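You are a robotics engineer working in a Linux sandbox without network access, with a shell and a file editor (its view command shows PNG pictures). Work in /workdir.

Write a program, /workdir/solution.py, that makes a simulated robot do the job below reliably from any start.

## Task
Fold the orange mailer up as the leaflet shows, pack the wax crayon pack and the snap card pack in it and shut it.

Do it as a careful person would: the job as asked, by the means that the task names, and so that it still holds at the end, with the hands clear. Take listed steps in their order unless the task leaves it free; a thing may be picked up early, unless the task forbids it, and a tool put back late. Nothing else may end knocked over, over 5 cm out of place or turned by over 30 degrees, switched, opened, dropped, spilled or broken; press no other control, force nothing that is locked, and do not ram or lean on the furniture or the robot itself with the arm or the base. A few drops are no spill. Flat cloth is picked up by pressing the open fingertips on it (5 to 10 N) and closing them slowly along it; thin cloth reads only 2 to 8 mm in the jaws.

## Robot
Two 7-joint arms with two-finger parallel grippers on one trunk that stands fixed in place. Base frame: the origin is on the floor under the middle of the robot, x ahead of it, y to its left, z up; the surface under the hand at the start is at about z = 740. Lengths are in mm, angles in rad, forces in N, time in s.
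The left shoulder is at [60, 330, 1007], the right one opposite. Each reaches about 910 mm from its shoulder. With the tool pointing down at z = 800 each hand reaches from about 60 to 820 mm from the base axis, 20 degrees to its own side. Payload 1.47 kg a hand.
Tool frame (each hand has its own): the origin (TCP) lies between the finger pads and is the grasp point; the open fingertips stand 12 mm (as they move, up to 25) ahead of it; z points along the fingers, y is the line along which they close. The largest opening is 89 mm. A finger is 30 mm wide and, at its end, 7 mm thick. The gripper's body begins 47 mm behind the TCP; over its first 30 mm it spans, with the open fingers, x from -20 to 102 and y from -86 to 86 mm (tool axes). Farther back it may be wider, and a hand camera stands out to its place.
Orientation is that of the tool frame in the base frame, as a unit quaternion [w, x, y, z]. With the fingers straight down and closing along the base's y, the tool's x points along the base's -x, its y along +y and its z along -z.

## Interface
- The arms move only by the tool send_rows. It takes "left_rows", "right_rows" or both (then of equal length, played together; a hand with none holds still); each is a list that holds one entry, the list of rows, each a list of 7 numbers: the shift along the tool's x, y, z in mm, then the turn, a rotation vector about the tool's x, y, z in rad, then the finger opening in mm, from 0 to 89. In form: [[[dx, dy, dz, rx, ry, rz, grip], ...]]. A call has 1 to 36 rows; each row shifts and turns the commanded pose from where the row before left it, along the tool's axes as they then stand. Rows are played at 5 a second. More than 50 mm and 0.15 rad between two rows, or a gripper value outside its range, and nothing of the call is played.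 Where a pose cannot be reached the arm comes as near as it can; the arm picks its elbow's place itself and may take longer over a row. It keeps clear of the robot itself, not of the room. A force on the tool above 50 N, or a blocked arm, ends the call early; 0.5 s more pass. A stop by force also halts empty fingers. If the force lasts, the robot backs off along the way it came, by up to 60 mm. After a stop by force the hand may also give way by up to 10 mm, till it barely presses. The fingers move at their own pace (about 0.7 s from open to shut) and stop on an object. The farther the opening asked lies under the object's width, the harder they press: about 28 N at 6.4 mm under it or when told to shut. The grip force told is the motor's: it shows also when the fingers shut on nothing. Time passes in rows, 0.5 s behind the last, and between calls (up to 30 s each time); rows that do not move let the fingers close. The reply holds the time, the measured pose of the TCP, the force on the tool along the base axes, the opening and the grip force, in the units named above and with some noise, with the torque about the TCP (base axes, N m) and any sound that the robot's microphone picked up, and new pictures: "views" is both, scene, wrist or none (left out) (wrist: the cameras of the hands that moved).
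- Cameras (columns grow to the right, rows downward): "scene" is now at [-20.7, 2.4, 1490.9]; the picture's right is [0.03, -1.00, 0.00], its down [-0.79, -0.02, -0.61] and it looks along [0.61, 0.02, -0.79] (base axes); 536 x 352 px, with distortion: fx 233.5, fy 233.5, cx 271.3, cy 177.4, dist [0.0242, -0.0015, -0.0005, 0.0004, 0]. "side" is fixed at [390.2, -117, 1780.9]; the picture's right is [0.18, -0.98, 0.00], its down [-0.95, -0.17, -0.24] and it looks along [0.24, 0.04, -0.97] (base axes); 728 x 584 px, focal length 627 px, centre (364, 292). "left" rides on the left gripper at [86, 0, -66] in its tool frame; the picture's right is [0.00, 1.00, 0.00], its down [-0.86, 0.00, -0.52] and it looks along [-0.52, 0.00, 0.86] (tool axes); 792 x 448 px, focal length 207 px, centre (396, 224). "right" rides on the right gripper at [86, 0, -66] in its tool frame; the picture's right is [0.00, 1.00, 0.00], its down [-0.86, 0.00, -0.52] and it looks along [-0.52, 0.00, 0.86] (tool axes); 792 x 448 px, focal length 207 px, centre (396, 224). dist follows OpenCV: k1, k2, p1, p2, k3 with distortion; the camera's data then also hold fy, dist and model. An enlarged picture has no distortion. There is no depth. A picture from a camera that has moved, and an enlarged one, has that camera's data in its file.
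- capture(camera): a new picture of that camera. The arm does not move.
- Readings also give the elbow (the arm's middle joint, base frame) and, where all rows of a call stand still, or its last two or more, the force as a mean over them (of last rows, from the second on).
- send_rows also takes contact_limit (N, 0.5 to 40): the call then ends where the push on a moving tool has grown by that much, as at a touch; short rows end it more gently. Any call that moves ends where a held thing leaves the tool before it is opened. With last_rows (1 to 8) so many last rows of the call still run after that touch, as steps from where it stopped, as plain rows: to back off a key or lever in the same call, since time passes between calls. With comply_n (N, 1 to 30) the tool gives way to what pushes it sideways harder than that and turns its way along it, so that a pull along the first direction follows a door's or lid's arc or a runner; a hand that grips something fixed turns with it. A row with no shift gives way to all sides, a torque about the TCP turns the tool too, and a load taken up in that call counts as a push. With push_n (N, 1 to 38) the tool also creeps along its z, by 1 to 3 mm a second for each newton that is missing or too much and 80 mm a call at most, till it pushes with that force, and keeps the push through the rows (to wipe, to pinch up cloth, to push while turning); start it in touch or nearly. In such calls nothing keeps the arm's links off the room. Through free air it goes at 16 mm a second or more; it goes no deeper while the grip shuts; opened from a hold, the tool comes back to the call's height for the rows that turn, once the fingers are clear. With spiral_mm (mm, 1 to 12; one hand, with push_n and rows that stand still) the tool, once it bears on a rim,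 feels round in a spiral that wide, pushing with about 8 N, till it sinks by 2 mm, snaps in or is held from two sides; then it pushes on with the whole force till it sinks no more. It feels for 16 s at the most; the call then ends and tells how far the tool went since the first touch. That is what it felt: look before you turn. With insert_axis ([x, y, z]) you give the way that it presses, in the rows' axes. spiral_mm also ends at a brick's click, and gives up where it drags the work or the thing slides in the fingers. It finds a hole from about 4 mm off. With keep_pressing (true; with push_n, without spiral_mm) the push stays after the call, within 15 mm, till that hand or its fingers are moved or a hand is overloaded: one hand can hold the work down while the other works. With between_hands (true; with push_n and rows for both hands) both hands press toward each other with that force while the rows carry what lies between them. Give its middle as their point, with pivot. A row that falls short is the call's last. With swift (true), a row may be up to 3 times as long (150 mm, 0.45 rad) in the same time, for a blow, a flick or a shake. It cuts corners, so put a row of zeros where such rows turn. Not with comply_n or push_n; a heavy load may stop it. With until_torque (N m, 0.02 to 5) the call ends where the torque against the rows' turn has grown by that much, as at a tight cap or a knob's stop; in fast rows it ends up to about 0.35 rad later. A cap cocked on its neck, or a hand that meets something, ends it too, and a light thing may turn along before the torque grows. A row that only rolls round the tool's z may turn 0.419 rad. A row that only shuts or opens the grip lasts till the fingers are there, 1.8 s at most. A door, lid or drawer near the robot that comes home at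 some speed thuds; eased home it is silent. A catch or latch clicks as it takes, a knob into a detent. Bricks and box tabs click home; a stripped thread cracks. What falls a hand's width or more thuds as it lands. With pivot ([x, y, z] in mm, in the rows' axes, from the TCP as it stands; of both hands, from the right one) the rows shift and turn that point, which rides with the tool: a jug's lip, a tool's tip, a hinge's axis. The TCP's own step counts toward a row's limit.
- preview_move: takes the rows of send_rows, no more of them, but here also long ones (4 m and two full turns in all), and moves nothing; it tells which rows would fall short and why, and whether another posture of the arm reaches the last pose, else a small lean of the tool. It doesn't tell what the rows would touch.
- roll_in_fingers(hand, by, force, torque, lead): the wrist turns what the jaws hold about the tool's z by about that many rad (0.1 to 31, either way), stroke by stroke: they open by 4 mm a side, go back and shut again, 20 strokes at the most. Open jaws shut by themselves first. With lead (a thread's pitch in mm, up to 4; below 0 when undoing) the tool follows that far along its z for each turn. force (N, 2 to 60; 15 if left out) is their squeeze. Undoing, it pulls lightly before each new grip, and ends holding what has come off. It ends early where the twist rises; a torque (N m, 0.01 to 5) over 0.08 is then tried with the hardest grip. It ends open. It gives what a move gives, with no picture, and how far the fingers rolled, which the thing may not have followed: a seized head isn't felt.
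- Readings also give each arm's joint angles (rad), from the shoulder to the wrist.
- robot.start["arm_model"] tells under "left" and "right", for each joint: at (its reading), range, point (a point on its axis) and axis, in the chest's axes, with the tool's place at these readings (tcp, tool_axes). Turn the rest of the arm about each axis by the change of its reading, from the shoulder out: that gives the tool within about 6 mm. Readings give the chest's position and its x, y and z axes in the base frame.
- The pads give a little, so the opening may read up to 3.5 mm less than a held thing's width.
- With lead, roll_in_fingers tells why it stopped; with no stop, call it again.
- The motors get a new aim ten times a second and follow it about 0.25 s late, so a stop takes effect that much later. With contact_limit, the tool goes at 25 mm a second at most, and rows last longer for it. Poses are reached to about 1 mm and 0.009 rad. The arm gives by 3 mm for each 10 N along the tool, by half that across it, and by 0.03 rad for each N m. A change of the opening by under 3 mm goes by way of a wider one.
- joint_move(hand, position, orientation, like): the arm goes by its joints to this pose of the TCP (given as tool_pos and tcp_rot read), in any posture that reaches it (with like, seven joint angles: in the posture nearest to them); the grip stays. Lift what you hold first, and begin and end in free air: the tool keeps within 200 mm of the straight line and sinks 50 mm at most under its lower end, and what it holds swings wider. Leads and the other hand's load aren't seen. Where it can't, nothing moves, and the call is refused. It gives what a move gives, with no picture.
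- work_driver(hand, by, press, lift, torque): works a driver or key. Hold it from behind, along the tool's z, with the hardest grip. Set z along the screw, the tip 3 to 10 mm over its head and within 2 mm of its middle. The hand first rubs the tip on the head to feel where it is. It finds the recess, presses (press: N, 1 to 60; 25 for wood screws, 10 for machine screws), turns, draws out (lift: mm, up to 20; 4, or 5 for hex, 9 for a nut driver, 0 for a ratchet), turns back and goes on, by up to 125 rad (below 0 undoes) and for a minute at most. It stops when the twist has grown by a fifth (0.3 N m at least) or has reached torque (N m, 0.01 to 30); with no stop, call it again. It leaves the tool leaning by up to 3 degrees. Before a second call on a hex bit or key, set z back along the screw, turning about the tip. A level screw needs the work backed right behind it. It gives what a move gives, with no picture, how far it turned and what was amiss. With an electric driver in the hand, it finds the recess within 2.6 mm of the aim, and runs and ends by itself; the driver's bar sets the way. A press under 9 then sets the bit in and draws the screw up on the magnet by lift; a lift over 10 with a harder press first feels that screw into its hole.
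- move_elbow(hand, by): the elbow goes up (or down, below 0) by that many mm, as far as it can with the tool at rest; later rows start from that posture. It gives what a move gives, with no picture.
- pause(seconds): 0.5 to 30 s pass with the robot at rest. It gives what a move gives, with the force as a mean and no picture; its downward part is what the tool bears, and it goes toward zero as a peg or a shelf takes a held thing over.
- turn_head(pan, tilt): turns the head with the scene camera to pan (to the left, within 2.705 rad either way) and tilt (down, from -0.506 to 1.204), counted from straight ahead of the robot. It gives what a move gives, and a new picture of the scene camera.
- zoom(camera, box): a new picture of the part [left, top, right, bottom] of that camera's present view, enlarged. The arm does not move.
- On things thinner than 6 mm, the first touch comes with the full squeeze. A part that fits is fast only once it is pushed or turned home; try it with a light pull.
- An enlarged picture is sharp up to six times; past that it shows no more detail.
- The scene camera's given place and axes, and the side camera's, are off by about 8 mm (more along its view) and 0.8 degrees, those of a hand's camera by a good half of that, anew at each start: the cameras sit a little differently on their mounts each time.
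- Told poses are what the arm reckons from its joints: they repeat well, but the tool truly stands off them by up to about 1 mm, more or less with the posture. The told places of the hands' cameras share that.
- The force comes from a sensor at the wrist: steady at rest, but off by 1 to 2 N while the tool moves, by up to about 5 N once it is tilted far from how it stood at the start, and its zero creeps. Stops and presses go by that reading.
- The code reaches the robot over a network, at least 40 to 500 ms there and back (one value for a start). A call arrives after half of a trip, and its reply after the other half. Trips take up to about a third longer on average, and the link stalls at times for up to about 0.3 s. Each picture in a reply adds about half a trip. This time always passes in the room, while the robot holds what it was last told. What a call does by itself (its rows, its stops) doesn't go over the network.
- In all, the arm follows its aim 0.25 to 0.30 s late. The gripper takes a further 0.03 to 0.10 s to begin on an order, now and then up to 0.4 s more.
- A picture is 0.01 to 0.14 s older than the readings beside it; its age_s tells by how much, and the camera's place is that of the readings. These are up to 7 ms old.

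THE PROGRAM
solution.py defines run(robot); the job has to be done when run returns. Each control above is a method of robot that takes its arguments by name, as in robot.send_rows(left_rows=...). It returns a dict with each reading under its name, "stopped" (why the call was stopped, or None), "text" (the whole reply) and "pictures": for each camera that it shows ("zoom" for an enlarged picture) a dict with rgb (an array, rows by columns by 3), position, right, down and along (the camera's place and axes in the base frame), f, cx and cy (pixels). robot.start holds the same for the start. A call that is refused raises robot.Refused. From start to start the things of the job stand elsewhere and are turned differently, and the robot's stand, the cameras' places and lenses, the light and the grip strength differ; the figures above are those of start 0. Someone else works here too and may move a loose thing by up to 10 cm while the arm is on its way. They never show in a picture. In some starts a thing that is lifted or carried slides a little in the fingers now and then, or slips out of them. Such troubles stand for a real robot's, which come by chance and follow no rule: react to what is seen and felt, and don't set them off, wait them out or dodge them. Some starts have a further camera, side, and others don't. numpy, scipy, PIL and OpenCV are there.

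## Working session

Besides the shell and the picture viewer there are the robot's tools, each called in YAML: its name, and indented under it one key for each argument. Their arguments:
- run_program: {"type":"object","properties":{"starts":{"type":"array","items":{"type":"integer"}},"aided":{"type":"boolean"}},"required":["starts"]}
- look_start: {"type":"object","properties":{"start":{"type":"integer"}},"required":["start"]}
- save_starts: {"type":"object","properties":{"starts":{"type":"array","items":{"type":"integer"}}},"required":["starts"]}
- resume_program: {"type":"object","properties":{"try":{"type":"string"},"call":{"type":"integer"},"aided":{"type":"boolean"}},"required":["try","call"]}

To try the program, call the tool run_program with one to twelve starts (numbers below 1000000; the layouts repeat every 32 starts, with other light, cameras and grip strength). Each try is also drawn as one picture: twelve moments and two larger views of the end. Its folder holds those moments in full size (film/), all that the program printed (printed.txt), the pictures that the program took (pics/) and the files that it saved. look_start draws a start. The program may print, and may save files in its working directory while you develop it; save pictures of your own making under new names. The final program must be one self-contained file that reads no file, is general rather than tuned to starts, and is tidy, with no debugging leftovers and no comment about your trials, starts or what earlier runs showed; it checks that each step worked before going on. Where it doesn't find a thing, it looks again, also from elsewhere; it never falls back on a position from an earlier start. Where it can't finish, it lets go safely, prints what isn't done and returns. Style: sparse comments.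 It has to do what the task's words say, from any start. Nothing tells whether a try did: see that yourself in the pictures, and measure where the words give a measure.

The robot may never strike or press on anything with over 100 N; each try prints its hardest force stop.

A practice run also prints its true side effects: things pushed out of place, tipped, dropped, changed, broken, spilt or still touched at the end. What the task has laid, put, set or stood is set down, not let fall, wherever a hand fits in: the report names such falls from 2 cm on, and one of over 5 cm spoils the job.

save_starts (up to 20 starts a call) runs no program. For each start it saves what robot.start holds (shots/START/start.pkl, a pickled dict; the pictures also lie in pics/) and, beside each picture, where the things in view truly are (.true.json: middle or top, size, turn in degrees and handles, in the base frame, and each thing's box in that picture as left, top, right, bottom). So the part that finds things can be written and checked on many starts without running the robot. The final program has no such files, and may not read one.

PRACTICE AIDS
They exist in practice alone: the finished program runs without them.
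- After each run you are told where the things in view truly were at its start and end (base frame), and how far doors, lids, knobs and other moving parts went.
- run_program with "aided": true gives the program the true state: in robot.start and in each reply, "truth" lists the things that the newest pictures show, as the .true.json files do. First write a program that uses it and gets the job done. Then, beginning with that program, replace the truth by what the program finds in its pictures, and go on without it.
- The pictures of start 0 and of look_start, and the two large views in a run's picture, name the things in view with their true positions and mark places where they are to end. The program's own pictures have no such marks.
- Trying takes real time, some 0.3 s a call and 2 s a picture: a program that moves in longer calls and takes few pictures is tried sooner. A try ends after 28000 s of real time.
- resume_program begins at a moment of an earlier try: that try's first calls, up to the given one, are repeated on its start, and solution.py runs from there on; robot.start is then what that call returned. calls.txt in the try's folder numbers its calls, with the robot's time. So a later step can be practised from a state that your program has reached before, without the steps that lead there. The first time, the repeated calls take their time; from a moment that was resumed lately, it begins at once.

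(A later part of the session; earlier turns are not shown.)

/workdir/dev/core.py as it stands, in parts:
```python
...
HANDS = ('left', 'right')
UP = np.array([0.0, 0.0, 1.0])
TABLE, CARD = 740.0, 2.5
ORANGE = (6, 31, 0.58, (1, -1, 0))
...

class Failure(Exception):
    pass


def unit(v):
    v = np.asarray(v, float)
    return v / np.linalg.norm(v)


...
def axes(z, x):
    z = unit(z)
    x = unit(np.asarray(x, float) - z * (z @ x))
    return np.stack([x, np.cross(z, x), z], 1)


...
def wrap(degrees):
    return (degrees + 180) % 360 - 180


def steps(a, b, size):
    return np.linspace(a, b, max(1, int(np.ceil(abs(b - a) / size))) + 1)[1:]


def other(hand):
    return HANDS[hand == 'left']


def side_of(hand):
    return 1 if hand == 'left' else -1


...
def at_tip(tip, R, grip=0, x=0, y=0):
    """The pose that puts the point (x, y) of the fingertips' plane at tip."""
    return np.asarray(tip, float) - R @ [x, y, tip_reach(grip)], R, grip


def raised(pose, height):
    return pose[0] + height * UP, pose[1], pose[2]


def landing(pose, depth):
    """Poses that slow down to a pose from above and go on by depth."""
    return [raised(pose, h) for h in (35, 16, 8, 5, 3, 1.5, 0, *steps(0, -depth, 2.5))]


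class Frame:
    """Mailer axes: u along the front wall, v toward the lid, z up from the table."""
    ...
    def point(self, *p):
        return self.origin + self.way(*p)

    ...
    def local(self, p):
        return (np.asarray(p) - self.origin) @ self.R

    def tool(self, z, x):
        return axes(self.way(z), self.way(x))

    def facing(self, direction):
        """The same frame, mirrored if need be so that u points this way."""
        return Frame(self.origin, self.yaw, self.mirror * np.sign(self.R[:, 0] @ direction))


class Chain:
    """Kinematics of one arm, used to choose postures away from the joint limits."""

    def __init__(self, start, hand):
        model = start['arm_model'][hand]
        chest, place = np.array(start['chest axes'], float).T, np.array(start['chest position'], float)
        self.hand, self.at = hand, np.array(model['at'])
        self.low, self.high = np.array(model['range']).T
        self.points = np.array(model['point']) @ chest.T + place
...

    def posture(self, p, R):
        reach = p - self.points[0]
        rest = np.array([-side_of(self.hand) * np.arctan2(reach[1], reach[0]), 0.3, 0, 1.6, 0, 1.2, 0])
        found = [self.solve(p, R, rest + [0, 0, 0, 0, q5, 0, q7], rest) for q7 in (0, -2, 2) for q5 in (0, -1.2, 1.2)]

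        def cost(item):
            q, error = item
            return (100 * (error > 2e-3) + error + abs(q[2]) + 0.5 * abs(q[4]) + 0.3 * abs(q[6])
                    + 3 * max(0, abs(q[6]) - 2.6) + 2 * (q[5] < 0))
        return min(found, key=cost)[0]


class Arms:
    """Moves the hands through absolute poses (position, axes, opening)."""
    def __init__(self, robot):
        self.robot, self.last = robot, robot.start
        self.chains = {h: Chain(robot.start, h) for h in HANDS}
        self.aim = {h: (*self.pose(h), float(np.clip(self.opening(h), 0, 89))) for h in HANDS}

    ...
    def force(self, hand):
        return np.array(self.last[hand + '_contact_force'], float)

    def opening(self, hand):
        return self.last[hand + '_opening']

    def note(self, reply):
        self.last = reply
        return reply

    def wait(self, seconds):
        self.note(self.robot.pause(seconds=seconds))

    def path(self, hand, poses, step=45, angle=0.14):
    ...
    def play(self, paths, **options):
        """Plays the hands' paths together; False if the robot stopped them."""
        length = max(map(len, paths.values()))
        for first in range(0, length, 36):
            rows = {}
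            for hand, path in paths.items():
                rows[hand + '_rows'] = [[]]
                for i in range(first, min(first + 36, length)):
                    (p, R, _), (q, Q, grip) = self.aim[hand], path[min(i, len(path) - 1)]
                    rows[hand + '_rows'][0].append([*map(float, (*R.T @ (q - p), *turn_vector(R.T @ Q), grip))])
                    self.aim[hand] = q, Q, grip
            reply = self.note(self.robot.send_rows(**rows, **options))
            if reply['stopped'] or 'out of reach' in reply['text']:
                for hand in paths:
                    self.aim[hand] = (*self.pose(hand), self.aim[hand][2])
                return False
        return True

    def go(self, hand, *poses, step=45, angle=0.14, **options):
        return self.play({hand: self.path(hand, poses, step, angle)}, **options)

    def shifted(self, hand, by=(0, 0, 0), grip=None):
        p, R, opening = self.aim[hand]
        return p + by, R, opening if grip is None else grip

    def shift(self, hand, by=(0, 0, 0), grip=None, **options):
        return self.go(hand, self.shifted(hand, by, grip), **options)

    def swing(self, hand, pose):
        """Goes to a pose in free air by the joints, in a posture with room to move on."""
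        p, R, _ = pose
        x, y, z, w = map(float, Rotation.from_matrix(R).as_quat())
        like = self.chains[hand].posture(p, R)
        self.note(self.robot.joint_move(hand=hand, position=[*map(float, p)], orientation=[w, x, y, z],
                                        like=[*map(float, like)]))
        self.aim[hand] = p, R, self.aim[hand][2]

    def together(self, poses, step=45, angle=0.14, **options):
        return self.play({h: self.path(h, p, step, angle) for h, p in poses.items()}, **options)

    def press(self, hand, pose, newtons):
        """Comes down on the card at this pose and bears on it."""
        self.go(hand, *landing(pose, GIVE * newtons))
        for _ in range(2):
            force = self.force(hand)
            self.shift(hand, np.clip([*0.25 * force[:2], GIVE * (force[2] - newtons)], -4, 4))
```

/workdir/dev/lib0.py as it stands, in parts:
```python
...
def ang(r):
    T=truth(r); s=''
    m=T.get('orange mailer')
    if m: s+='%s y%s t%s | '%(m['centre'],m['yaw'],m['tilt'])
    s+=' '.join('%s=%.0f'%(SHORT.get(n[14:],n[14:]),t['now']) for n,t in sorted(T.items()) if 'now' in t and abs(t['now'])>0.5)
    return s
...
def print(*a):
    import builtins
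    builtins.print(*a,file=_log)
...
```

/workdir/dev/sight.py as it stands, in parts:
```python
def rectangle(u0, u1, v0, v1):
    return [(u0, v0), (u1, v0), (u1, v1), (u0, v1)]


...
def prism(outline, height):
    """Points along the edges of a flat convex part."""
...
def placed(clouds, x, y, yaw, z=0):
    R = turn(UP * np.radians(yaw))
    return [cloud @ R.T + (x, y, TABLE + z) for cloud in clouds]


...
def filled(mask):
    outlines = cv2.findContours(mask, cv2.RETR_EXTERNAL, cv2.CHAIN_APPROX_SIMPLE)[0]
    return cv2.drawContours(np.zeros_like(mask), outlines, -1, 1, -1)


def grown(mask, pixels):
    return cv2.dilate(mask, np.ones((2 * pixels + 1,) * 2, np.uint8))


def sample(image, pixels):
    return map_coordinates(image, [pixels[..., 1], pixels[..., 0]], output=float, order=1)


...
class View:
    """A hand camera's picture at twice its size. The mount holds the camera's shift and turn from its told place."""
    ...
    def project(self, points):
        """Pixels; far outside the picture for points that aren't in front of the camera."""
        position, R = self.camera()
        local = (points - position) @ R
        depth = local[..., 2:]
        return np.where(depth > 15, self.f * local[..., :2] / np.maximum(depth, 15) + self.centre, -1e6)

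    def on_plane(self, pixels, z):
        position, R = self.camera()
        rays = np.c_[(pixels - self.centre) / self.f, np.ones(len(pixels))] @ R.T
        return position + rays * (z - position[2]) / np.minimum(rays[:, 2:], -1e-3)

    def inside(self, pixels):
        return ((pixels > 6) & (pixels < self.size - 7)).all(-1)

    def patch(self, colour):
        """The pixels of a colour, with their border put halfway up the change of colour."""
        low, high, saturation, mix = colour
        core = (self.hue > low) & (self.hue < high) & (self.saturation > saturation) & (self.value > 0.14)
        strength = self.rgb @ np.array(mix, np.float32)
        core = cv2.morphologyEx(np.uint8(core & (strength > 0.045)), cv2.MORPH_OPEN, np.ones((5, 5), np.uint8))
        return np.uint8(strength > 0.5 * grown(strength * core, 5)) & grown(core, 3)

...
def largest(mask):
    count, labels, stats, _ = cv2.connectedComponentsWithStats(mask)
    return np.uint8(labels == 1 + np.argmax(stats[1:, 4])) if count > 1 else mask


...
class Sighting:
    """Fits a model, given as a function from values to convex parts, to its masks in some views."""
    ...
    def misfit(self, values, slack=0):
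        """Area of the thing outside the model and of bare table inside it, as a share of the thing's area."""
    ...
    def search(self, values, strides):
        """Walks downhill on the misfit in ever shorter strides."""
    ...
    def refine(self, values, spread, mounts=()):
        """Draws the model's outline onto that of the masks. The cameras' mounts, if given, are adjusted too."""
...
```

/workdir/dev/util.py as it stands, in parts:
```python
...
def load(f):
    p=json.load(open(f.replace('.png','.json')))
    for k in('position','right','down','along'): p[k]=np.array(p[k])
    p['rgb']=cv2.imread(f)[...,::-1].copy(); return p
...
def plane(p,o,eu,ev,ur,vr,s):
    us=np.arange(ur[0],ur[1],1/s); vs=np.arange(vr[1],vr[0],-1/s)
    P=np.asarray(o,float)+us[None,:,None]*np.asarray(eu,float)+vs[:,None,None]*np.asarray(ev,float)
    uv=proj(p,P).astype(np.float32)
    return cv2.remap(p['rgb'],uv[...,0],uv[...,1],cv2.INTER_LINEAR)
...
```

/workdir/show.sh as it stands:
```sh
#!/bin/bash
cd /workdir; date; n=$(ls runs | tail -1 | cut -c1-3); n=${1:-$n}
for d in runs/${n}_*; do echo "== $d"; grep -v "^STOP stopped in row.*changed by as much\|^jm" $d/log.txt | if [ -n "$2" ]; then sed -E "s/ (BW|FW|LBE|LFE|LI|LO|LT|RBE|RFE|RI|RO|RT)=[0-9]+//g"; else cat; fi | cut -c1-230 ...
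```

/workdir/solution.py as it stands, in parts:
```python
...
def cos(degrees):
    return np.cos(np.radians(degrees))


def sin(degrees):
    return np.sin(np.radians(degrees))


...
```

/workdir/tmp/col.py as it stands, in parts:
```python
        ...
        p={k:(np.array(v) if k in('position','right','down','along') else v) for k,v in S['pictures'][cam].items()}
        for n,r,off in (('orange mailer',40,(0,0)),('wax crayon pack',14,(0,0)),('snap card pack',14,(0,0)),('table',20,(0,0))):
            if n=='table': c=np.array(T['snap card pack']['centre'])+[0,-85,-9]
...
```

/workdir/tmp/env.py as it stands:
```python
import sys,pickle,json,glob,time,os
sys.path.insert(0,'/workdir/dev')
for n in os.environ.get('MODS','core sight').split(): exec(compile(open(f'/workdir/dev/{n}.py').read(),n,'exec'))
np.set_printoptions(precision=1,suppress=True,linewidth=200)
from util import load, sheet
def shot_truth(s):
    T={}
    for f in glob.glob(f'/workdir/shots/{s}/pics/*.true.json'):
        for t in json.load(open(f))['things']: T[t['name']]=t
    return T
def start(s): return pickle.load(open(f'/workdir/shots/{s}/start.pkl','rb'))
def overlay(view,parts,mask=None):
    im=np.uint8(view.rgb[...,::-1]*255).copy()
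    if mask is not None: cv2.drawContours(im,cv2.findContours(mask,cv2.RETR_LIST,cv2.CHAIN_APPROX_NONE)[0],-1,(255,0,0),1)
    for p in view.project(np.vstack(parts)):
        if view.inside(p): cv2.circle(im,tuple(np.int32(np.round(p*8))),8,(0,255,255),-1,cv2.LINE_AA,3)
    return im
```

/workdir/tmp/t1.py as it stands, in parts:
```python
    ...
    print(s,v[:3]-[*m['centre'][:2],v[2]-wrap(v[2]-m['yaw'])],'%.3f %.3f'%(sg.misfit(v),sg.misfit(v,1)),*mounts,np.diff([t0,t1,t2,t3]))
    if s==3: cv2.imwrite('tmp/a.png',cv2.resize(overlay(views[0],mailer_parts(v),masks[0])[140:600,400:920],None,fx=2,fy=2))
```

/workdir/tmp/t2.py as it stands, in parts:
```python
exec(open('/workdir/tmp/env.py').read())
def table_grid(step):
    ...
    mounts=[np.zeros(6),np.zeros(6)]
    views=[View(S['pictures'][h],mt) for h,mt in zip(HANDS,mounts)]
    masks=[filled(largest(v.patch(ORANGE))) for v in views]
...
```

```bash
cd /workdir; cat dev/e11.py dev/e10.py; ./show.sh 030 | cut -c1-200 | head -22; cat runs/038_start0/calls.txt | sed -n '1,6p;$p' | cut -c1-200
```

```text
def run(robot):
    A = Arms(robot); edge=348; s=-1
    log(robot.start['text'][:900])
    F = Frame([edge + 110, -40 * s, 740], -90 + 115 * s).facing([1,0,0])
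    A.aim['left'] = (*A.aim['left'][:2], 0)
    A.go('left', *[astride(F, -45, a) for a in steps(90, 50, 8)], astride(F, -45, 45, 20)); log(A.last['text'][:1200])
    p, Q, _ = under_edge(F, 1, -45, -2, 45, 229.5)
    A.go('right', A.shifted('right', F.way(0, 40, 40)), (p + F.way(0, 35, 70), Q, 0), (p + F.way(0, 35, 0), Q, 0), (p, Q, 0)); log(A.last['text'][:1200])
    shot(A, 'scene', F.point(0, 0, 50), 900)

def run(robot):
    A = Arms(robot); t0 = time.time(); F = true_frame(A); edge = 348
    s = 1 if abs(F.yaw) < 90 else -1
    back = HANDS[s < 0]; front = other(back)
    G = Frame([edge + 72, -20 * s, 740], -90 + 40 * s)
    for i in range(3):
        cage_stroke(A, F, G, edge); F = true_frame(A)
        if abs(wrap(F.yaw - G.yaw)) < 5 and abs(F.origin[0] - G.origin[0]) < 10: break
    else: return
    F = F.facing([1, 0, 0])
    scoop_front(A, F, front, back)
    F = carry(A, front, F, Frame([edge + 110, -40 * s, 740], -90 + 115 * s))
    fold_walls(A, F, front, back)
    log(time.time() - t0)
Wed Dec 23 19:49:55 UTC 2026
== runs/030_start0
hold t=288 L[-34 1 6] F[-1.4 -3.2 21.4] e11 R[240 -20 130] F[0.3 -0.6 -0.2] | 365,0,741 y-90 t0 | BW=88 FW=89 LBE=90 LFE=90 LI=86 LO=90 LT=93 lid=-44 RBE=88 RFE=91
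MARK hold call 8 t=288 [0.7 0.2 0.1 2.5 0.6 0.3 1.7] [0.1 -0.4 -0.3 2.8 0.8 1.1 -0.7]
open t=294 R[125 -15 89] F[1. -0.1 0.1] o48.0 | 365,0,741 y-91 t0 | BW=88 FW=89 LBE=90 LFE=90 LI=86 LO=90 LT=93 RBE=88 RFE=91 RI=4 RO=81 RT=5
b90 t=296 R[81 -14 55] F[0.1 0.6 1.8] o48.5 | 366,0,741 y-91 t0 | BW=88 FW=89 LBE=90 LFE=90 LI=86 LO=90 LT=93 RBE=89 RFE=91 RI=12 RO=88 RT=81
g30 t=299 R[81 -15 22] F[-1.4 0. 0.8] o30.0 | 366,0,741 y-91 t0 | BW=88 FW=89 LBE=90 LFE=90 LI=86 LO=90 LT=93 RBE=90 RFE=90 RI=57 RO=90 RT=99
g0 t=301 R[90 -15 30] F[-1.4 0.3 -5.9] o9.1 | 366,-1,742 y-91 t0 | BW=88 FW=89 LBE=90 LFE=90 LI=86 LO=90 LT=93 RBE=90 RFE=90 RI=110 RO=90 RT=70
down t=303 R[90 -15 28] F[6.8 -8.3 20.5] e9 o9.1 | 366,-1,741 y-90 t0 | BW=88 FW=89 LBE=90 LFE=90 LI=86 LO=90 LT=93 RBE=90 RFE=90 RI=109 RO=90 RT=72
SOUND 14 heard: click, click
down t=304 R[90 -15 27] F[8.2 -10.7 26.8] e11 o9.6 | 366,-1,741 y-90 t0 | BW=88 FW=89 LBE=90 LFE=90 LI=86 LO=90 LT=93 RBE=90 RFE=90 RI=101 RO=90 RT=80
open t=306 R[89 -15 90] F[0.1 0.1 -0.4] | 366,-1,741 y-90 t0 | BW=88 FW=89 LBE=90 LFE=90 LI=86 LO=90 LT=93 RBE=90 RFE=90 RI=99 RO=90 RT=80
top t=309 R[86 -15 66] F[2.5 -7.3 19.2] e9 | 367,-1,741 y-90 t0 | BW=88 FW=89 LBE=90 LFE=90 LI=86 LO=90 LT=93 RBE=90 RFE=90 RI=90 RO=90 RT=90
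off t=310 R[118 -15 147] F[0.2 -0.3 -0.2] | 367,-1,741 y-90 t0 | BW=88 FW=89 LBE=90 LFE=90 LI=86 LO=90 LT=93 lid=-44 RI=90 RW=1 RO=90 RT=90
MARK rolled call 19 t=315 [0.5 -0.5 -0.2 2.7 0.2 0.8 1.7] [0.3 -0.6 -0. 2.6 -0. 1.1 0.3]
pinch t=321 R[-30 -57 38] F[0.7 -0.3 0.8] o2.9 | 367,-1,742 y-90 t0 | BW=88 FW=89 LBE=90 LFE=90 LI=86 LO=90 LT=93 RBE=90 RFE=90 RI=90 RO=90 RT=90
carried t=322 R[-29 -57 38] F[1.3 -1.2 3.4] o2.9 | 480,-2,742 y-90 t0 | BW=88 FW=90 LBE=90 LFE=90 LI=86 LO=90 LT=93 lid=-45 RBE=90 RFE=90 RI=90 RO=90 RT=90
MARK carried call 23 t=327 [0.5 -0.5 -0.2 2.7 0.2 0.8 1.7] [0. -0.2 0.4 2.3 0.1 1. 1.9]
grasp t=335 R[401 219 14] F[-0. -0.5 12.2] e10 o51.6 | 481,-2,741 y-90 t0 | BW=88 FW=90 LBE=90 LFE=90 LI=86 LO=90 LT=93 lid=-45 RW=1 RT=90
STOP 28 stopped in row 3 (right hand): the held thing left the tool; the commanded pose is now the measured one
above t=336 R[401 206 28] F[0.2 -5.8 -7.2] o49.9 | 481,-2,741 y-90 t0 | BW=88 FW=90 LBE=90 LFE=90 LI=86 LO=90 LT=93 lid=-45 RW=1 RT=90
[-5.8 -0.2 -7.2]
1 3.9 s joint_move
2 8.5 s joint_move
3 11.2 s send_rows
4 12.9 s send_rows
5 21.0 s send_rows
6 22.7 s send_rows
237 512.0 s capture
```

```bash
cd /workdir; cat > tmp/t3.py <<'E'
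exec(open('/workdir/tmp/env.py').read())
from util import plane
EDGE={**{s:310 for s in (3,4,6,12,18,26,28,29)},**{s:410 for s in (5,7,8,13,14,15,17,21,27)},24:510}
ims=[]
for s in (0,1,2,4,10,12,14,15,20,24,27,28):
    S=start(s); T=shot_truth(s); e=EDGE.get(s,360)
    cam='side' if 'side' in S['pictures'] else 'scene'
    im=plane(S['pictures'][cam],[e,0,740],[0,-1,0],[1,0,0],(-620,620),(-60,620),0.42)[...,::-1].copy()
    px=lambda p:(int((620-p[1])*.42),int((620-p[0]+e)*.42))
    for n,side in (('wax crayon pack',1),('snap card pack',-1)):
        t=T[n]; c=np.array(t['centre'][:2]); w=np.array([cos(t['yaw']),sin(t['yaw'])]); w*=np.sign(w@(c-[60,330*side]))
        cv2.line(im,px(c),px(c+105*w),(0,0,255),2)
    for x in (300,400,500): cv2.line(im,px((e+x,620)),px((e+x,-620)),(255,0,0),1)
    cv2.putText(im,f'{s} {cam}',(4,16),0,0.6,(0,255,255),2); ims.append(im)
cv2.imwrite('tmp/a.png',np.vstack([np.hstack(ims[i:i+3]) for i in range(0,12,3)]))
print(set(n for s in range(32) for n in shot_truth(s) if not n.startswith('orange')))
E
python3 tmp/t3.py
```

```text
{'bell ornament', 'snap card pack', 'wax crayon pack'}
```

View /workdir/tmp/a.png

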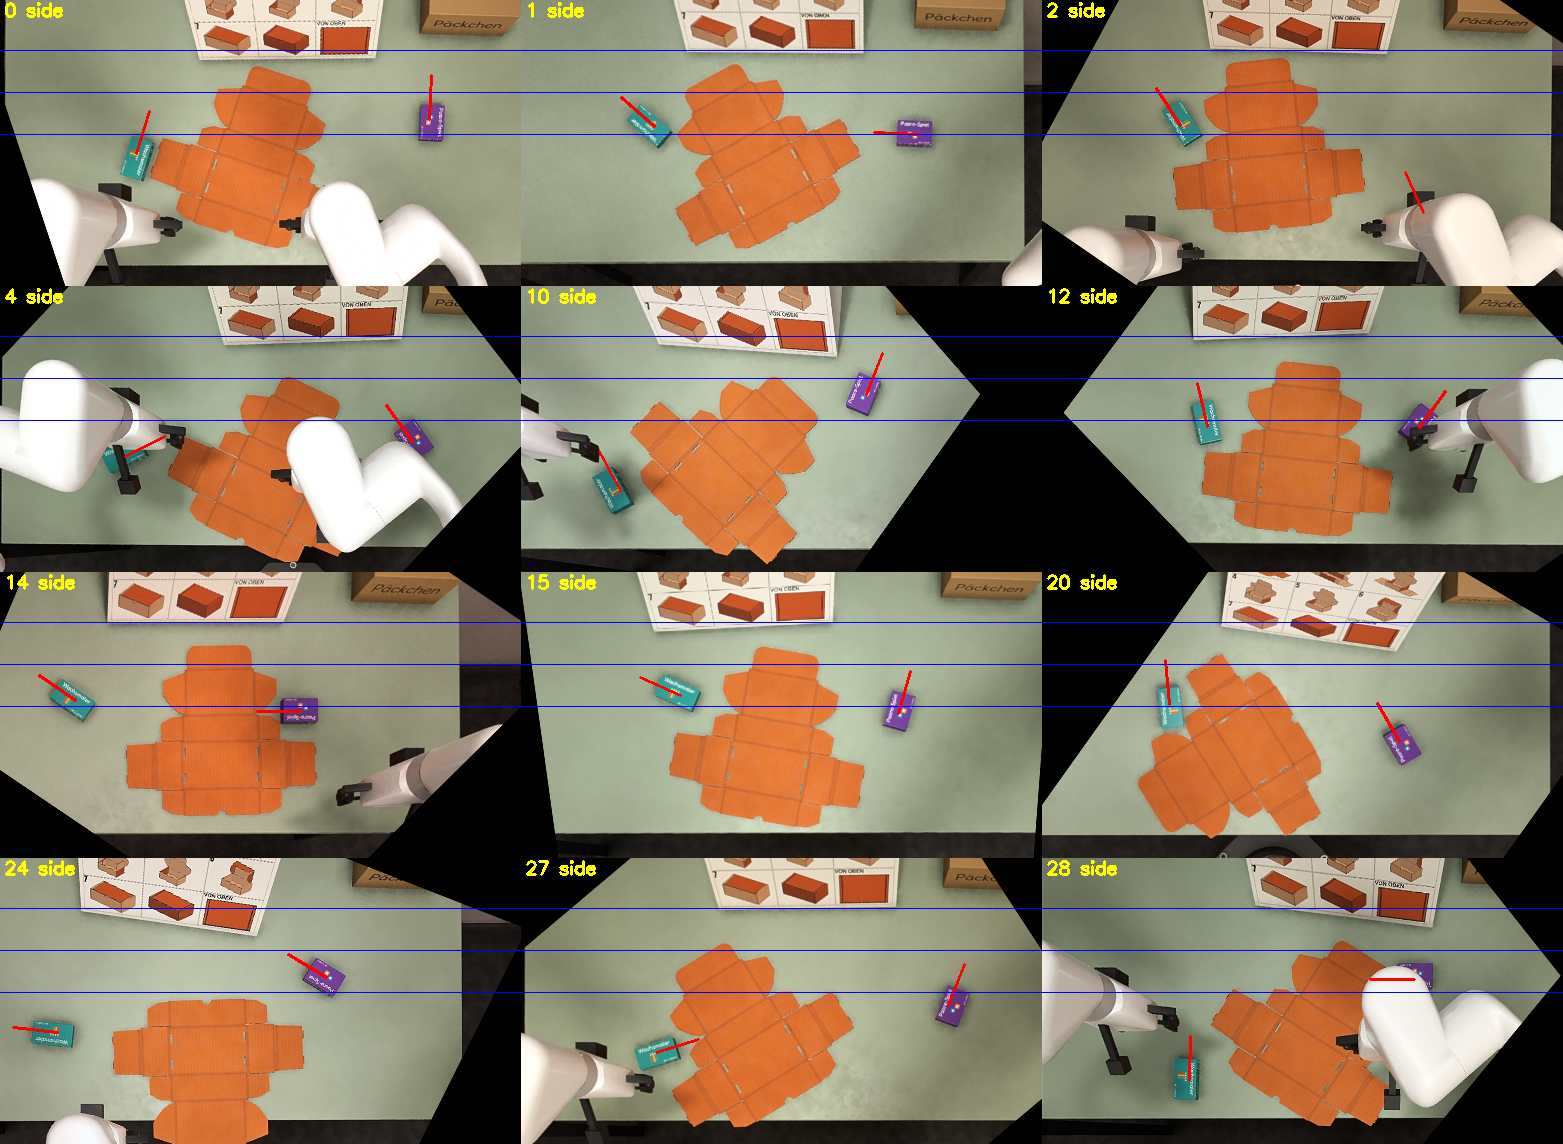

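```bash
cd /workdir; for n in 025 029; do sed -n '/^def run/,$p' runs/${n}_start0/solution.py; done; ./show.sh 029 | cut -c1-170 | head -12;  ./show.sh 024 | cut -c1-170; ./show.sh 025 | head -20 | cut -c1-170
```

```text
def run(robot):
    A = Arms(Spy(robot)); t0 = time.time(); F = true_frame(A); edge = 348
    back, front = 'right', 'left'
    F = F.facing([1, 0, 0])
    for h in HANDS: A.aim[h] = (*A.aim[h][:2], 0)
    fold_back(A, F, front, back, edge - F.origin[0] - 25)
    mark(A, 'walls')
    A.shift(back, [0, -60, 100])
    carry(A, front, true_frame(A), Frame([455, 0, 740], -90))
    mark(A, 'carried')
    for h in HANDS[::-1]:
        F = true_frame(A).facing([0, side_of(h), 0])
        hold_floor(A, F, other(h))
        fold_ears(A, F, h)
        A.together({h: [A.shifted(h, F.way(40, 0, 110))], other(h): [A.shifted(other(h), 10 * UP), A.shifted(other(h), F.way(-20, 0, 130)), A.shifted(other(h), F.way(-150, 0, 150))]})
        st(A, F, 'ears'); mark(A, 'ears')
    shot(A, 'scene', F.point(0, 0, 50), 250)
    log(time.time() - t0)
def run(robot):
    A = Arms(Spy(robot)); t0 = time.time(); edge = 348
    A.aim['left'] = (*A.aim['left'][:2], 0)
    h = 'left'
    F = true_frame(A).facing([0, side_of(h), 0])
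    A.swing(h, at_tip(F.point(240, -20, 130), side_tool(F, 45)))
    mark(A, 'hold')
    roll_side(A, F, h, edge - F.origin[0])
    log(time.time() - t0)
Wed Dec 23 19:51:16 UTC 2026
== runs/029_start0
MARK hold call 1 t=240 [0. -0.4 -0.3 2.8 0.7 1.1 -0.7] [0.7 0.2 0.1 2.6 0.6 0.3 1.7]
open t=245 L[125 -16 89] F[0.2 0.7 0.5] o47.5 | 365,1,741 y-90 t0 | BW=88 FW=89 LBE=89 LFE=92 LI=4 LO=81 LT=5 RBE=88 RFE=91
b90 t=248 L[81 -15 56] F[-0.6 0.9 2.4] o48.0 | 365,1,741 y-90 t0 | BW=88 FW=89 LBE=89 LFE=92 LI=12 LO=88 LT=80 RBE=88 RFE=91
g30 t=251 L[80 -16 22] F[-2.2 0.8 -0.3] o30.5 | 365,1,741 y-90 t0 | BW=88 FW=89 LBE=90 LFE=92 LI=55 LO=90 LT=99 lid=-44 RBE=88 RFE=91
MARK g30 call 4 t=251 [0.5 0.1 0.3 2.6 -0. 0.5 0.7] [0.7 0.2 0.1 2.6 0.6 0.3 1.7]
g9 t=253 L[90 -16 31] F[-2. 1.6 -5.9] o9.6 | 365,1,743 y-90 t1 | BW=88 FW=89 LBE=90 LFE=90 LI=110 LO=90 LT=70 RBE=88 RFE=91 RO=2
g5 t=254 L[90 -15 31] F[-1.3 0.2 -6.7] o9.1 | 365,1,743 y-90 t1 | BW=88 FW=89 LBE=90 LFE=90 LI=110 LO=90 LT=70 RBE=88 RFE=91 RO=2
17.8
down t=255 L[90 -15 28] F[1. 0.5 -4.3] o9.1 | 365,1,742 y-90 t0 | BW=88 FW=89 LBE=90 LFE=90 LI=109 LO=90 LT=71 RBE=88 RFE=91 RO=1
down t=256 L[90 -15 28] F[4.9 -1.7 3.7] e2 o9.1 | 365,1,741 y-90 t0 | BW=88 FW=89 LBE=90 LFE=90 LI=109 LO=90 LT=71 RBE=88 RFE=91 RO=1
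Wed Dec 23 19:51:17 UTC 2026
== runs/024_start0
MARK swung call 2 t=30 [0.3 -0.4 -0.3 2.9 0.9 0.9 -0.7] [0.6 -0.1 -0.2 2.6 1.2 0.7 -0.6]
hold t=33 L[-98 -146 103] F[0.5 0.7 0.4] R[-39 21 7] F[-8. 4.7 22.9] e10 | 421,41,741 y-179 t0 | RO=-1
a60 t=37 L[-98 -84 32] F[0.7 -3.3 -1.2] e2 R[-39 21 7] F[-5.9 4.1 22.3] e10 | 422,41,742 y-179 t0 | FW=63 RFE=4 RO=-1
shifted t=39 L[-32 -132 13] F[0.7 0.8 0.6] R[-39 21 7] F[-5.4 3.6 21.4] e10 | 422,41,741 y-178 t0 | FW=29 RFE=1 RO=-1
a135 t=42 L[-32 -32 32] F[0.2 -2.8 1.9] R[-38 20 7] F[-5.2 3.8 21.7] e10 | 422,41,741 y-179 t0 | FW=133 RFE=1 RO=-1
aim 152 reached 145 t=46 L[-32 -25 26] F[-2.3 -6.8 10.5] e5 | 423,41,741 y-179 t0 | FW=145 LFE=-23 RFE=-23 RO=-1
aim 158 reached 149 t=49 L[-31 -24 24] F[-3.7 -7.9 13.2] e6 | 424,41,741 y-179 t0 | FW=148 LFE=-30 RFE=-30 RO=-1
aim 161 reached 152 t=53 L[-31 -22 22] F[-2. -7.1 11.8] e6 | 424,40,741 y-179 t0 | FW=151 LFE=-44 RFE=-44 RO=-1
aim 161 reached 153 t=56 L[-30 -22 22] F[-1.2 -6.2 10.5] e5 | 424,40,741 y-179 t0 | FW=152 LFE=-48 RFE=-48 RO=-1
aim 160 reached 152 t=60 L[-30 -22 22] F[-0.7 -4.3 9.5] e4 | 424,40,741 y-179 t0 | FW=152 LFE=-48 RFE=-48 RO=-1
let go t=63 L[-32 -125 40] F[0.2 0.4 0.4] R[-37 21 7] F[-2.8 4.1 20.1] e11 | 424,40,741 y-179 t0 | FW=90 LFE=-25 RFE=-25 RO=-1
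front done t=66 L[-32 -166 160] F[0.3 0.2 0.6] R[-39 131 108] F[-0.2 0.2 -0.2] | 422,40,742 y-179 t0 | FW=90 LFE=-25 RFE=-25 RO=-1
MARK front call 18 t=66 [0.3 -0.3 -0.4 2.6 0.8 1. -0.6] [0.5 -0.1 -0.2 2.6 1.2 0.8 -0.7]
hold t=75 L[-19 -24 3] F[-6.9 -5.4 24.1] e11 R[-98 249 61] F[-0.1 -0. 0. ] | 423,39,741 y-179 t0 | FW=90 LFE=-25 RFE=-25 RO=-1
under t=78 L[-18 -24 3] F[-5.7 -4.5 23.2] e12 R[-98 217 -29] F[-0.3 0.2 -0.4] | 424,38,741 y-179 t0 | FW=90 LFE=-25 RFE=-25 RO=-1
b60 t=80 L[-17 -23 3] F[-4.3 -3.2 22.4] e12 R[-98 136 121] F[-0.9 1.7 -0.6] | 425,38,741 y-179 t0 | BW=56 FW=90 LFE=-25 lid=9 RFE=-25 RW=4 RO=-1 TF=1
b95 t=82 L[-17 -23 3] F[-4. -2.9 21.9] e12 R[-99 50 144] F[-0.2 1.4 -0.4] | 425,38,741 y-179 t0 | BW=90 FW=90 LFE=-25 lid=8 RFE=-25 RW=2 RO=-1 TF=1
off t=84 L[-17 -23 3] F[-4.2 -3.2 23.2] e12 R[-98 216 69] F[-0.6 0.3 -0.4] | 425,38,741 y-179 t0 | BW=38 FW=90 LFE=-25 lid=1 RFE=-25 RW=1 RO=-1 TF=1
low t=86 L[-17 -22 3] F[-3.7 -1.9 22. ] e12 R[-20 165 28] F[-0.4 0.5 -0.1] | 426,38,741 y-179 t0 | BW=38 FW=90 LFE=-25 lid=1 RFE=-25 RW=1 RO=-1 TF=1
b70 t=88 L[-17 -22 3] F[-3.2 -2.1 21.1] e12 R[-19 77 37] F[0.4 2.6 -0.3] | 426,38,741 y-179 t0 | BW=71 FW=90 LFE=-25 RFE=-25 RW=1 RO=-1 TF=1
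b135 t=91 L[-16 -24 3] F[-1.2 -4.6 21.1] e12 R[-20 36 34] F[-3.4 12.9 10.2] e7 | 426,39,741 y-179 t0 | BW=124 FW=90 LFE=-25 lid=-43 RFE=-25 RW=1 RO=-1 TF=1
aim 152 reached 143 t=94 R[-19 28 28] F[-3.6 12.3 12.7] e6 | 427,40,741 y-179 t0 | BW=138 FW=90 LBE=-7 LFE=-25 lid=-66 RBE=-7 RFE=-25 RW=1 RO=-1 TF=1
aim 160 reached 147 t=98 R[-19 25 26] F[-3.6 12.5 16.6] e8 | 427,40,741 y-179 t0 | BW=143 FW=90 LBE=-18 LFE=-25 lid=-72 RBE=-18 RFE=-25 RW=1 RO=-1 TF=1
aim 164 reached 151 t=101 R[-19 24 24] F[-4. 12. 17.5] e8 | 427,40,741 y-179 t0 | BW=146 FW=90 LBE=-26 LFE=-25 lid=-76 RBE=-26 RFE=-25 RW=1 RO=-1 TF=1
aim 165 reached 151 t=105 R[-19 23 24] F[-4.2 11.1 17.7] e8 | 428,41,741 y-179 t0 | BW=147 FW=90 LBE=-28 LFE=-25 lid=-77 RBE=-28 RFE=-25 RW=1 RO=-1 TF=1
aim 165 reached 152 t=108 R[-19 23 24] F[-3.9 11. 17.8] e8 | 428,41,741 y-179 t0 | BW=147 FW=90 LBE=-28 LFE=-25 lid=-77 RBE=-28 RFE=-25 RW=1 RO=-1 TF=1
let go t=111 L[-14 -25 3] F[1. -6.9 21. ] e12 R[-21 124 40] F[-0.3 -0.1 -0.1] | 428,40,741 y-179 t0 | BW=81 FW=90 LFE=-25 lid=-41 RBE=-13 RFE=-25 RW=1 RO=-1 TF=1
done t=115 L[-20 -25 161] F[0. -0.1 0.5] R[-20 270 90] F[-0.5 0.2 -0.3] | 426,39,741 y-179 t0 | BW=80 FW=90 LBE=-13 LFE=-25 lid=-41 RBE=-13 RFE=-25 RW=1 RO=-1 TF=1
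MARK walls call 43 t=115 [0.5 -0.1 0.2 2.3 0. 1. 2.2] [0.2 0.2 -0.5 2.5 1.1 1.3 -1.1]
pinch t=122 L[-30 -57 39] F[0.2 0.3 0.5] o2.9 | 426,40,742 y-179 t0 | BW=80 FW=90 LFE=-25 lid=-41 RBE=-13 RFE=-25 RW=1 RO=-1 TF=1
carried t=126 L[-31 -57 39] F[-0.4 0.1 0.7] o2.9 | 363,0,742 y-90 t0 | BW=79 FW=90 LBE=-13 LFE=-25 lid=-41 RBE=-13 RFE=-25 RW=1
MARK carried call 47 t=128 [0.8 -0. 0.2 2.3 0. 0.9 2.5] [0.1 -0. -0.6 2.4 0.8 1.5 -0.9]
hold t=135 L[-35 1 7] F[-4.9 -6.2 24.8] e10 R[290 42 189] F[0.2 -0.6 0. ] | 363,0,741 y-90 t0 | BW=78 FW=90 LBE=-13 LFE=-25 lid=-41 RBE=-13 RFE=-25
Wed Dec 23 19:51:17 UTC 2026
== runs/025_start0
hold t=75 L[-19 -24 3] F[-7. -5.5 24.1] e11 R[-100 249 60] F[-0.3 0.1 -0.1] | 424,39,741 y-179 t0 | FW=90 LFE=-25 RFE=-25 RO=-1
aim 161 reached 147 t=95 R[-19 26 25] F[-4.5 13.7 17.3] e9 | 427,40,741 y-179 t0 | BW=144 FW=90 LBE=-19 LFE=-25 lid=-73 RBE=-19 RFE=-25 RW=1 RO=-1
aim 169 reached 153 t=99 R[-18 24 22] F[-5.2 13.6 20.2] e10 | 428,41,741 y-179 t0 | BW=149 FW=90 LBE=-36 LFE=-25 lid=-80 RBE=-36 RFE=-25 RW=1 RO=-1
aim 173 reached 161 t=102 R[-18 21 18] F[-3.2 9.8 15.6] e7 | 428,41,741 y-179 t0 | BW=158 FW=90 LBE=-67 LFE=-25 lid=-89 RBE=-67 RFE=-25 RW=1 RO=-1
aim 169 reached 160 t=106 R[-18 21 18] F[-1.4 7.4 11.3] e5 | 428,41,741 y-179 t0 | BW=158 FW=90 LBE=-68 LFE=-25 lid=-89 RBE=-68 RFE=-25 RW=1 RO=-1
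aim 166 reached 159 t=109 R[-18 22 19] F[-0.5 6.4 8.1] e4 | 428,41,741 y-179 t0 | BW=157 FW=90 LBE=-66 LFE=-25 lid=-88 RBE=-66 RFE=-25 RW=1 RO=-1
let go t=112 L[-14 -25 3] F[0.6 -6.6 20.7] e13 R[-22 125 39] F[-0.6 -0. -0.5] e2 | 428,40,741 y-179 t0 | BW=87 FW=90 LFE=-25 lid=-47 RBE=-37 RFE=-25 RW=1 RO=-1
done t=116 L[-21 -25 161] F[0.2 0. -0.1] R[-21 271 88] F[-0.4 0.2 -0.4] e2 | 426,40,741 y-178 t0 | BW=86 FW=90 LBE=-37 LFE=-25 lid=-47 RBE=-37 RFE=-25 RW=1 RO=-1
MARK walls call 23 t=116 [0.5 -0.1 0.2 2.3 0. 1. 2.2] [0.2 0.2 -0.5 2.5 1.1 1.3 -1.1]
pinch t=122 L[-30 -57 38] F[0.2 0.2 0.5] o2.9 | 427,41,742 y-178 t0 | BW=86 FW=90 LFE=-25 lid=-47 RBE=-37 RFE=-25 RW=1 RO=-1
carried t=126 L[-30 -57 38] F[-0.4 -0.2 0.1] o2.9 | 455,1,742 y-90 t0 | BW=84 FW=90 LBE=-37 LFE=-25 lid=-47 RBE=-37 RFE=-25 RW=1
MARK carried call 27 t=128 [0.8 0.1 0. 2. -0. 1. 2.4] [0.1 -0. -0.6 2.4 0.8 1.5 -0.9]
hold t=134 L[-34 1 6] F[-2.5 -6.5 20.5] e10 R[293 -50 189] F[0.3 -0.5 -0.2] e2 | 456,1,741 y-90 t0 | BW=84 FW=90 LBE=-37 LFE=-25 lid=-47 RBE=-37 RFE=-25
behind t=143 R[128 -112 22] F[0.5 -0.5 -0.2] | 456,1,741 y-90 t0 | BW=84 FW=90 LBE=-37 LFE=-25 lid=-47 RFE=-25
e90 t=146 R[95 -23 23] F[1.1 -1. -0.5] | 457,1,741 y-90 t0 | BW=84 FW=92 LBE=-37 LFE=-25 lid=-47 RBE=-37 RFE=88
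e160 t=148 R[60 -29 23] F[1.1 0.2 0. ] | 457,1,741 y-90 t0 | BW=84 FW=83 LBE=-37 LFE=-25 lid=-47 RBE=-37 RFE=158
off t=154 R[170 -24 25] F[0.5 -0.3 -0.2] | 457,1,741 y-90 t0 | BW=84 FW=81 LBE=-37 LFE=-25 lid=-47 RBE=-37 RFE=91
behind t=156 R[128 113 22] F[0.3 -0.5 0.1] | 457,1,741 y-90 t0 | BW=84 FW=81 LBE=-37 LFE=-25 lid=-47 RBE=-37 RW=1
```

```bash
cd /workdir; mkdir -p dev/old; cp dev/*.py dev/old/; rm dev/e[0-9]*.py dev/lib0.py
python3 - <<'E'
s=open('/workdir/dev/core.py').read()
s=s.replace('''class Failure(Exception):
    pass
''','''class Failure(Exception):
    """The job can't be finished."""


class Snag(Exception):
    """A step went wrong and may be tried again."""
''')
s=s.replace('''        return min(found, key=cost)[0]
''','''        return min(found, key=cost)
''')
s=s.replace('''    def posture(self, p, R):
''','''    def posture(self, p, R):
        """The best joint angles for a pose, and by how much they miss it."""
''')
s=s.replace("like = self.chains[hand].posture(p, R)","like = self.chains[hand].posture(p, R)[0]")
s=s.replace("self.robot, self.last = robot, robot.start","self.robot, self.last, self.clicks = robot, robot.start, 0")
s=s.replace('''        self.last = reply
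''','''        self.last = reply
        self.clicks += reply['text'].partition('heard:')[2].count('click')
''')
s=s.replace('''        """Plays the hands' paths together; False if the robot stopped them."""
''','''        """Plays the hands' paths together. With a contact limit, tells whether they ended at a touch."""
''')
s=s.replace('''            if reply['stopped'] or 'out of reach' in reply['text']:
                for hand in paths:
                    self.aim[hand] = (*self.pose(hand), self.aim[hand][2])
                return False
        return True
''','''            if reply['stopped'] or 'out of reach' in reply['text']:
                short = max(np.linalg.norm(self.pose(h)[0] - self.aim[h][0]) for h in paths)
                for hand in paths:
                    self.aim[hand] = (*self.pose(hand), self.aim[hand][2])
                if reply['stopped'] and 'contact_limit' in options:
                    return True
                if reply['stopped'] or short > 6:
                    raise Snag(reply['stopped'] or 'a pose is out of reach')
        return False
''')
s=s.replace('''    def swing(self, hand, pose):''','''    def grip(self, opening, *hands):
        poses = {h: [self.shifted(h, grip=opening)] for h in hands if self.aim[h][2] != opening}
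        if poses:
            self.together(poses)

    def swing(self, hand, pose):''')
s=s.replace('''        self.aim[hand] = p, R, self.aim[hand][2]

    def together''','''        self.aim[hand] = p, R, self.aim[hand][2]
        if self.last['stopped']:
            self.aim[hand] = (*self.pose(hand), self.aim[hand][2])
            raise Snag(self.last['stopped'])

    def together''')
s=s.replace('''class Chain:''','''def lane_at(F, point, along, x):
    """How far along a way in the mailer one has to go from a point to come to this x of the base."""
    return (x - F.point(point)[0]) / F.way(along)[0]


class Chain:''')
open('/workdir/dev/core.py','w').write(s)
E
cat > dev/scene.py <<'E'


class Pack:
    def __init__(self, name, size, colour):
        self.name, self.size, self.colour, self.place = name, size, colour, None
        self.cloud = prism(rectangle(-size[0] / 2, size[0] / 2, -size[1] / 2, size[1] / 2), size[2])

    def parts(self, values):
        return placed([self.cloud], *values)

    def mask(self, view):
        mask = view.patch(self.colour)
        pixels = np.argwhere(mask)[:, ::-1]
        spots = view.on_plane(pixels, TABLE + 10)
        mask[tuple(pixels[(abs(spots[:, :2] - (580, 0)) > (400, 640)).any(1), ::-1].T)] = 0
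        mask &= largest(grown(mask, 4))
        if mask.any():
            cv2.fillConvexPoly(mask, cv2.convexHull(cv2.findNonZero(mask)), 1)
        return mask

    def find(self, views, level=0):
        """Sets the place (x, y, yaw, level) of the pack if it is seen lying flat at this level."""
        seen = sorted(((self.mask(v), v) for v in views), key=lambda item: -item[0].sum())
        seen = [(mask, view) for mask, view in seen[:2] if mask.sum() > max(300, 0.25 * seen[0][0].sum())]
        for count in range(len(seen), 0, -1):
            masks, views = zip(*seen[:count])
            sighting = Sighting(self.parts, views, masks)
            middle = views[0].on_plane(np.argwhere(masks[0])[:, ::-1], TABLE + level + self.size[2] / 2).mean(0)
            guesses = [sighting.refine(sighting.search([*middle[:2], yaw, level], [6, 6, 12, 0]), [20, 20, 20, 0])
                       for yaw in (0, 60, 120)]
            place = min(guesses, key=sighting.misfit)
            log('  pack', self.name[:4], place, '%.3f' % sighting.misfit(place, 1), pack_error(self, place))
            if sighting.misfit(place, 1) < 0.05:
                self.place = place
                return True
        return False


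def watch_pose(hand, x, height):
    side = side_of(hand)
    return at_tip((x, 270 * side, TABLE + height), axes([0, -side * sin(35), -cos(35)], [1, 0, 0]))


def mailer_sighting(views):
    return Sighting(mailer_parts, views, [filled(largest(v.patch(ORANGE))) for v in views])


def table_grid(x_step, y_step, width):
    x, y = np.meshgrid(np.arange(190, 1000, x_step), np.arange(-width, width, y_step), indexing='ij')
    return np.stack([x, y, np.full(x.shape, TABLE)], -1)


def orange_middle(sighting):
    grid = table_grid(5, 5, 600)
    seen = sum(sample(mask, view.project(grid)) for view, mask in zip(sighting.views, sighting.masks)) > 0.5
    return grid[seen].mean(0) if seen.sum() > 200 else None


def table_edge(views):
    """The x at which the dark floor gives way to the table."""
    grid, found = table_grid(1, 5, 380), []
    for view in views:
        pixels = view.project(grid)
        green, pale = sample(view.rgb[..., 1], pixels), sample(np.uint8(view.pale), pixels) > 0.5
        rise = green[6:-4] - green[:-10]
        rise *= (rise > 0.3 * (green[6:-4] + green[:-10] + 0.05)) & view.inside(pixels)[:-10] & pale[10:]
        found += list(grid[3:, 0, 0][rise.argmax(0)][rise.max(0) > 0.1])
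    found = np.array(found)
    agreeing = max((found[abs(found - x) < 4] for x in found), key=len, default=[])
    return np.median(agreeing) if len(agreeing) > 25 else None


class Scene:
    """What the hand cameras have shown of the table, the mailer and the packs."""

    def __init__(self, A):
        self.A, self.mounts = A, {h: np.zeros(6) for h in HANDS}
        self.values, self.edge, self.views, self.expected = None, None, [], {}

    def frame(self):
        return Frame([*self.values[:2], TABLE], self.values[2])

    def angle(self, *hinge):
        return self.values[3 + HINGES.index(hinge if len(hinge) > 1 else hinge[0])]

    def view(self, hand):
        return View(self.A.robot.capture(camera=hand)['pictures'][hand], self.mounts[hand])

    def watch(self, x, height):
        for hand in HANDS:
            self.A.swing(hand, watch_pose(hand, np.clip(x + 30, 420, 680), height))
        self.views = [self.view(h) for h in HANDS]
        return self.views

    def find_blank(self, views):
        sighting = mailer_sighting(views)
        middle = orange_middle(sighting)
        if middle is None:
            return None
        spread = np.r_[20, 20, 8, np.zeros(len(HINGES))]
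        guesses = [sighting.search(np.r_[frame_at(middle, yaw).origin[:2], yaw, 0 * spread[3:]], spread)
                   for yaw in range(0, 360, 30)]
        values = sighting.refine(min(guesses, key=sighting.misfit), spread, [self.mounts[h] for h in HANDS])
        log('  blank', values[:3], '%.3f' % sighting.misfit(values, 1), *self.mounts.values())
        return values if sighting.misfit(values, 1) < 0.02 else None

    def survey(self):
        """Finds the flat blank and the table's edge. Seen from two sides, the blank also calibrates the cameras."""
        for x, y in ((560, 170), (660, 240), (460, 240)):
            R = axes(-UP, [-1, 0, 0])
            self.A.together({h: [at_tip((x, y * side_of(h), TABLE + 270), R, 89)] for h in HANDS})
            first = [self.view(h) for h in HANDS]
            values = self.find_blank(first)
            if values is not None:
                self.A.grip(0, *HANDS)
                self.views = first + self.watch(values[0], 280)
                self.values, self.edge = self.find_blank(self.views), table_edge(self.views[2:])
                if self.values is not None and self.edge is not None:
                    return
        raise Failure("the mailer or the table's edge can't be seen")

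    def expect(self, changes):
        """Notes what the step in hand will make of the hinges, or of the place (0, 1, 2)."""
        self.expected.update({k if k in (0, 1, 2) else 3 + HINGES.index(k): v for k, v in changes.items()})

    def match(self, views):
        sighting, changed = mailer_sighting(views), list(self.expected)
        hoped, spread = self.values.copy(), np.r_[8, 8, 4, np.full(len(HINGES), 2.0)]
        hoped[changed], spread[changed] = list(self.expected.values()), 12
        values = sighting.refine(hoped, spread)
        if sighting.misfit(values, 1) > 0.004:
            log('  search', '%.3f' % sighting.misfit(values, 1))
            strides = np.r_[25, 25, 8, np.where(spread[3:] > 2, 25, 10)]
            guesses = [sighting.search(sighting.search(guess, strides * (np.arange(len(strides)) < 3)), strides)
                       for guess in (hoped, self.values, (hoped + self.values) / 2)]
            values = min([values] + [sighting.refine(g, np.maximum(spread, 6)) for g in guesses], key=sighting.misfit)
        report(self, values, sighting)
        return values if sighting.misfit(values, 1) < 0.03 else None

    def look(self):
        x = self.expected.get(0, self.values[0])
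        for ahead, height in ((0, 280 if self.angle('back') < 45 else 220), (60, 320), (-50, 260)):
            values = self.match(self.watch(x + ahead, height))
            if values is not None:
                self.values, self.expected = values, {}
                return
        raise Failure("the mailer's shape can't be made out")

    def glance(self, *hands):
        """Checks from close by that the mailer still lies where it was seen."""
        sighting = mailer_sighting([self.view(h) for h in hands])
        values = sighting.refine(self.values, np.r_[8, 8, 4, np.full(len(HINGES), 3.0)])
        log('  glance', values[:3] - self.values[:3], '%.3f' % sighting.misfit(values, 2))
        if sighting.misfit(values, 2) > 0.05 or (abs(values - self.values)[:3] > (7, 7, 4)).any():
            raise Snag('the mailer has been moved')

    def is_bare(self, spot):
        disc = spot + [(r * cos(a), r * sin(a), 0) for r in (0, 25, 45, 65) for a in range(0, 360, 20)]
        return any(v.inside(v.project(disc)).all() and sample(np.uint8(v.pale), v.project(disc)).min() > 0.5
                   for v in self.views)
E
cat > dev/cage.py <<'E'


# Fingertip places in pairs of opposite inner corners of the blank's outline, each with its way out.
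CAGES = [[((s * 149.5, -74.5), (s, -1)), (far, (-s, 1))]
         for s in (1, -1) for far in ((-s * 149.5, 74.5), (-s * 85, 245.5))]
PIVOT = (0, 40, 0)


def frame_at(pivot, yaw, mirror=1):
    return Frame(pivot - Frame((0, 0, 0), yaw).way(PIVOT), yaw, mirror)


def frames_between(a, b, stride=1):
    start, end, twist = a.point(PIVOT), b.point(PIVOT), wrap(b.yaw - a.yaw)
    count = max(np.linalg.norm(end - start) / 14, abs(twist) / 3.5, stride) / stride
    return [frame_at(start + (end - start) * k, a.yaw + twist * k, a.mirror) for k in steps(0, 1, 1 / count)]


def route(F, goal, edge):
    """The blank turns while it lies well on the table, and only then goes over the edge."""
    stops = [F, goal]
    if abs(wrap(goal.yaw - F.yaw)) > 8:
        pivot = np.array([min(F.point(PIVOT)[0], edge + 160), goal.point(PIVOT)[1], TABLE])
        stops[1:1] = frame_at(pivot, F.yaw), frame_at(pivot, goal.yaw)
    return [F] + [f for a, b in zip(stops, stops[1:]) for f in frames_between(a, b)]


def reachable_part(A, frames, corners, edge):
    off = {h: False for h in HANDS}
    for i, F in enumerate(frames):
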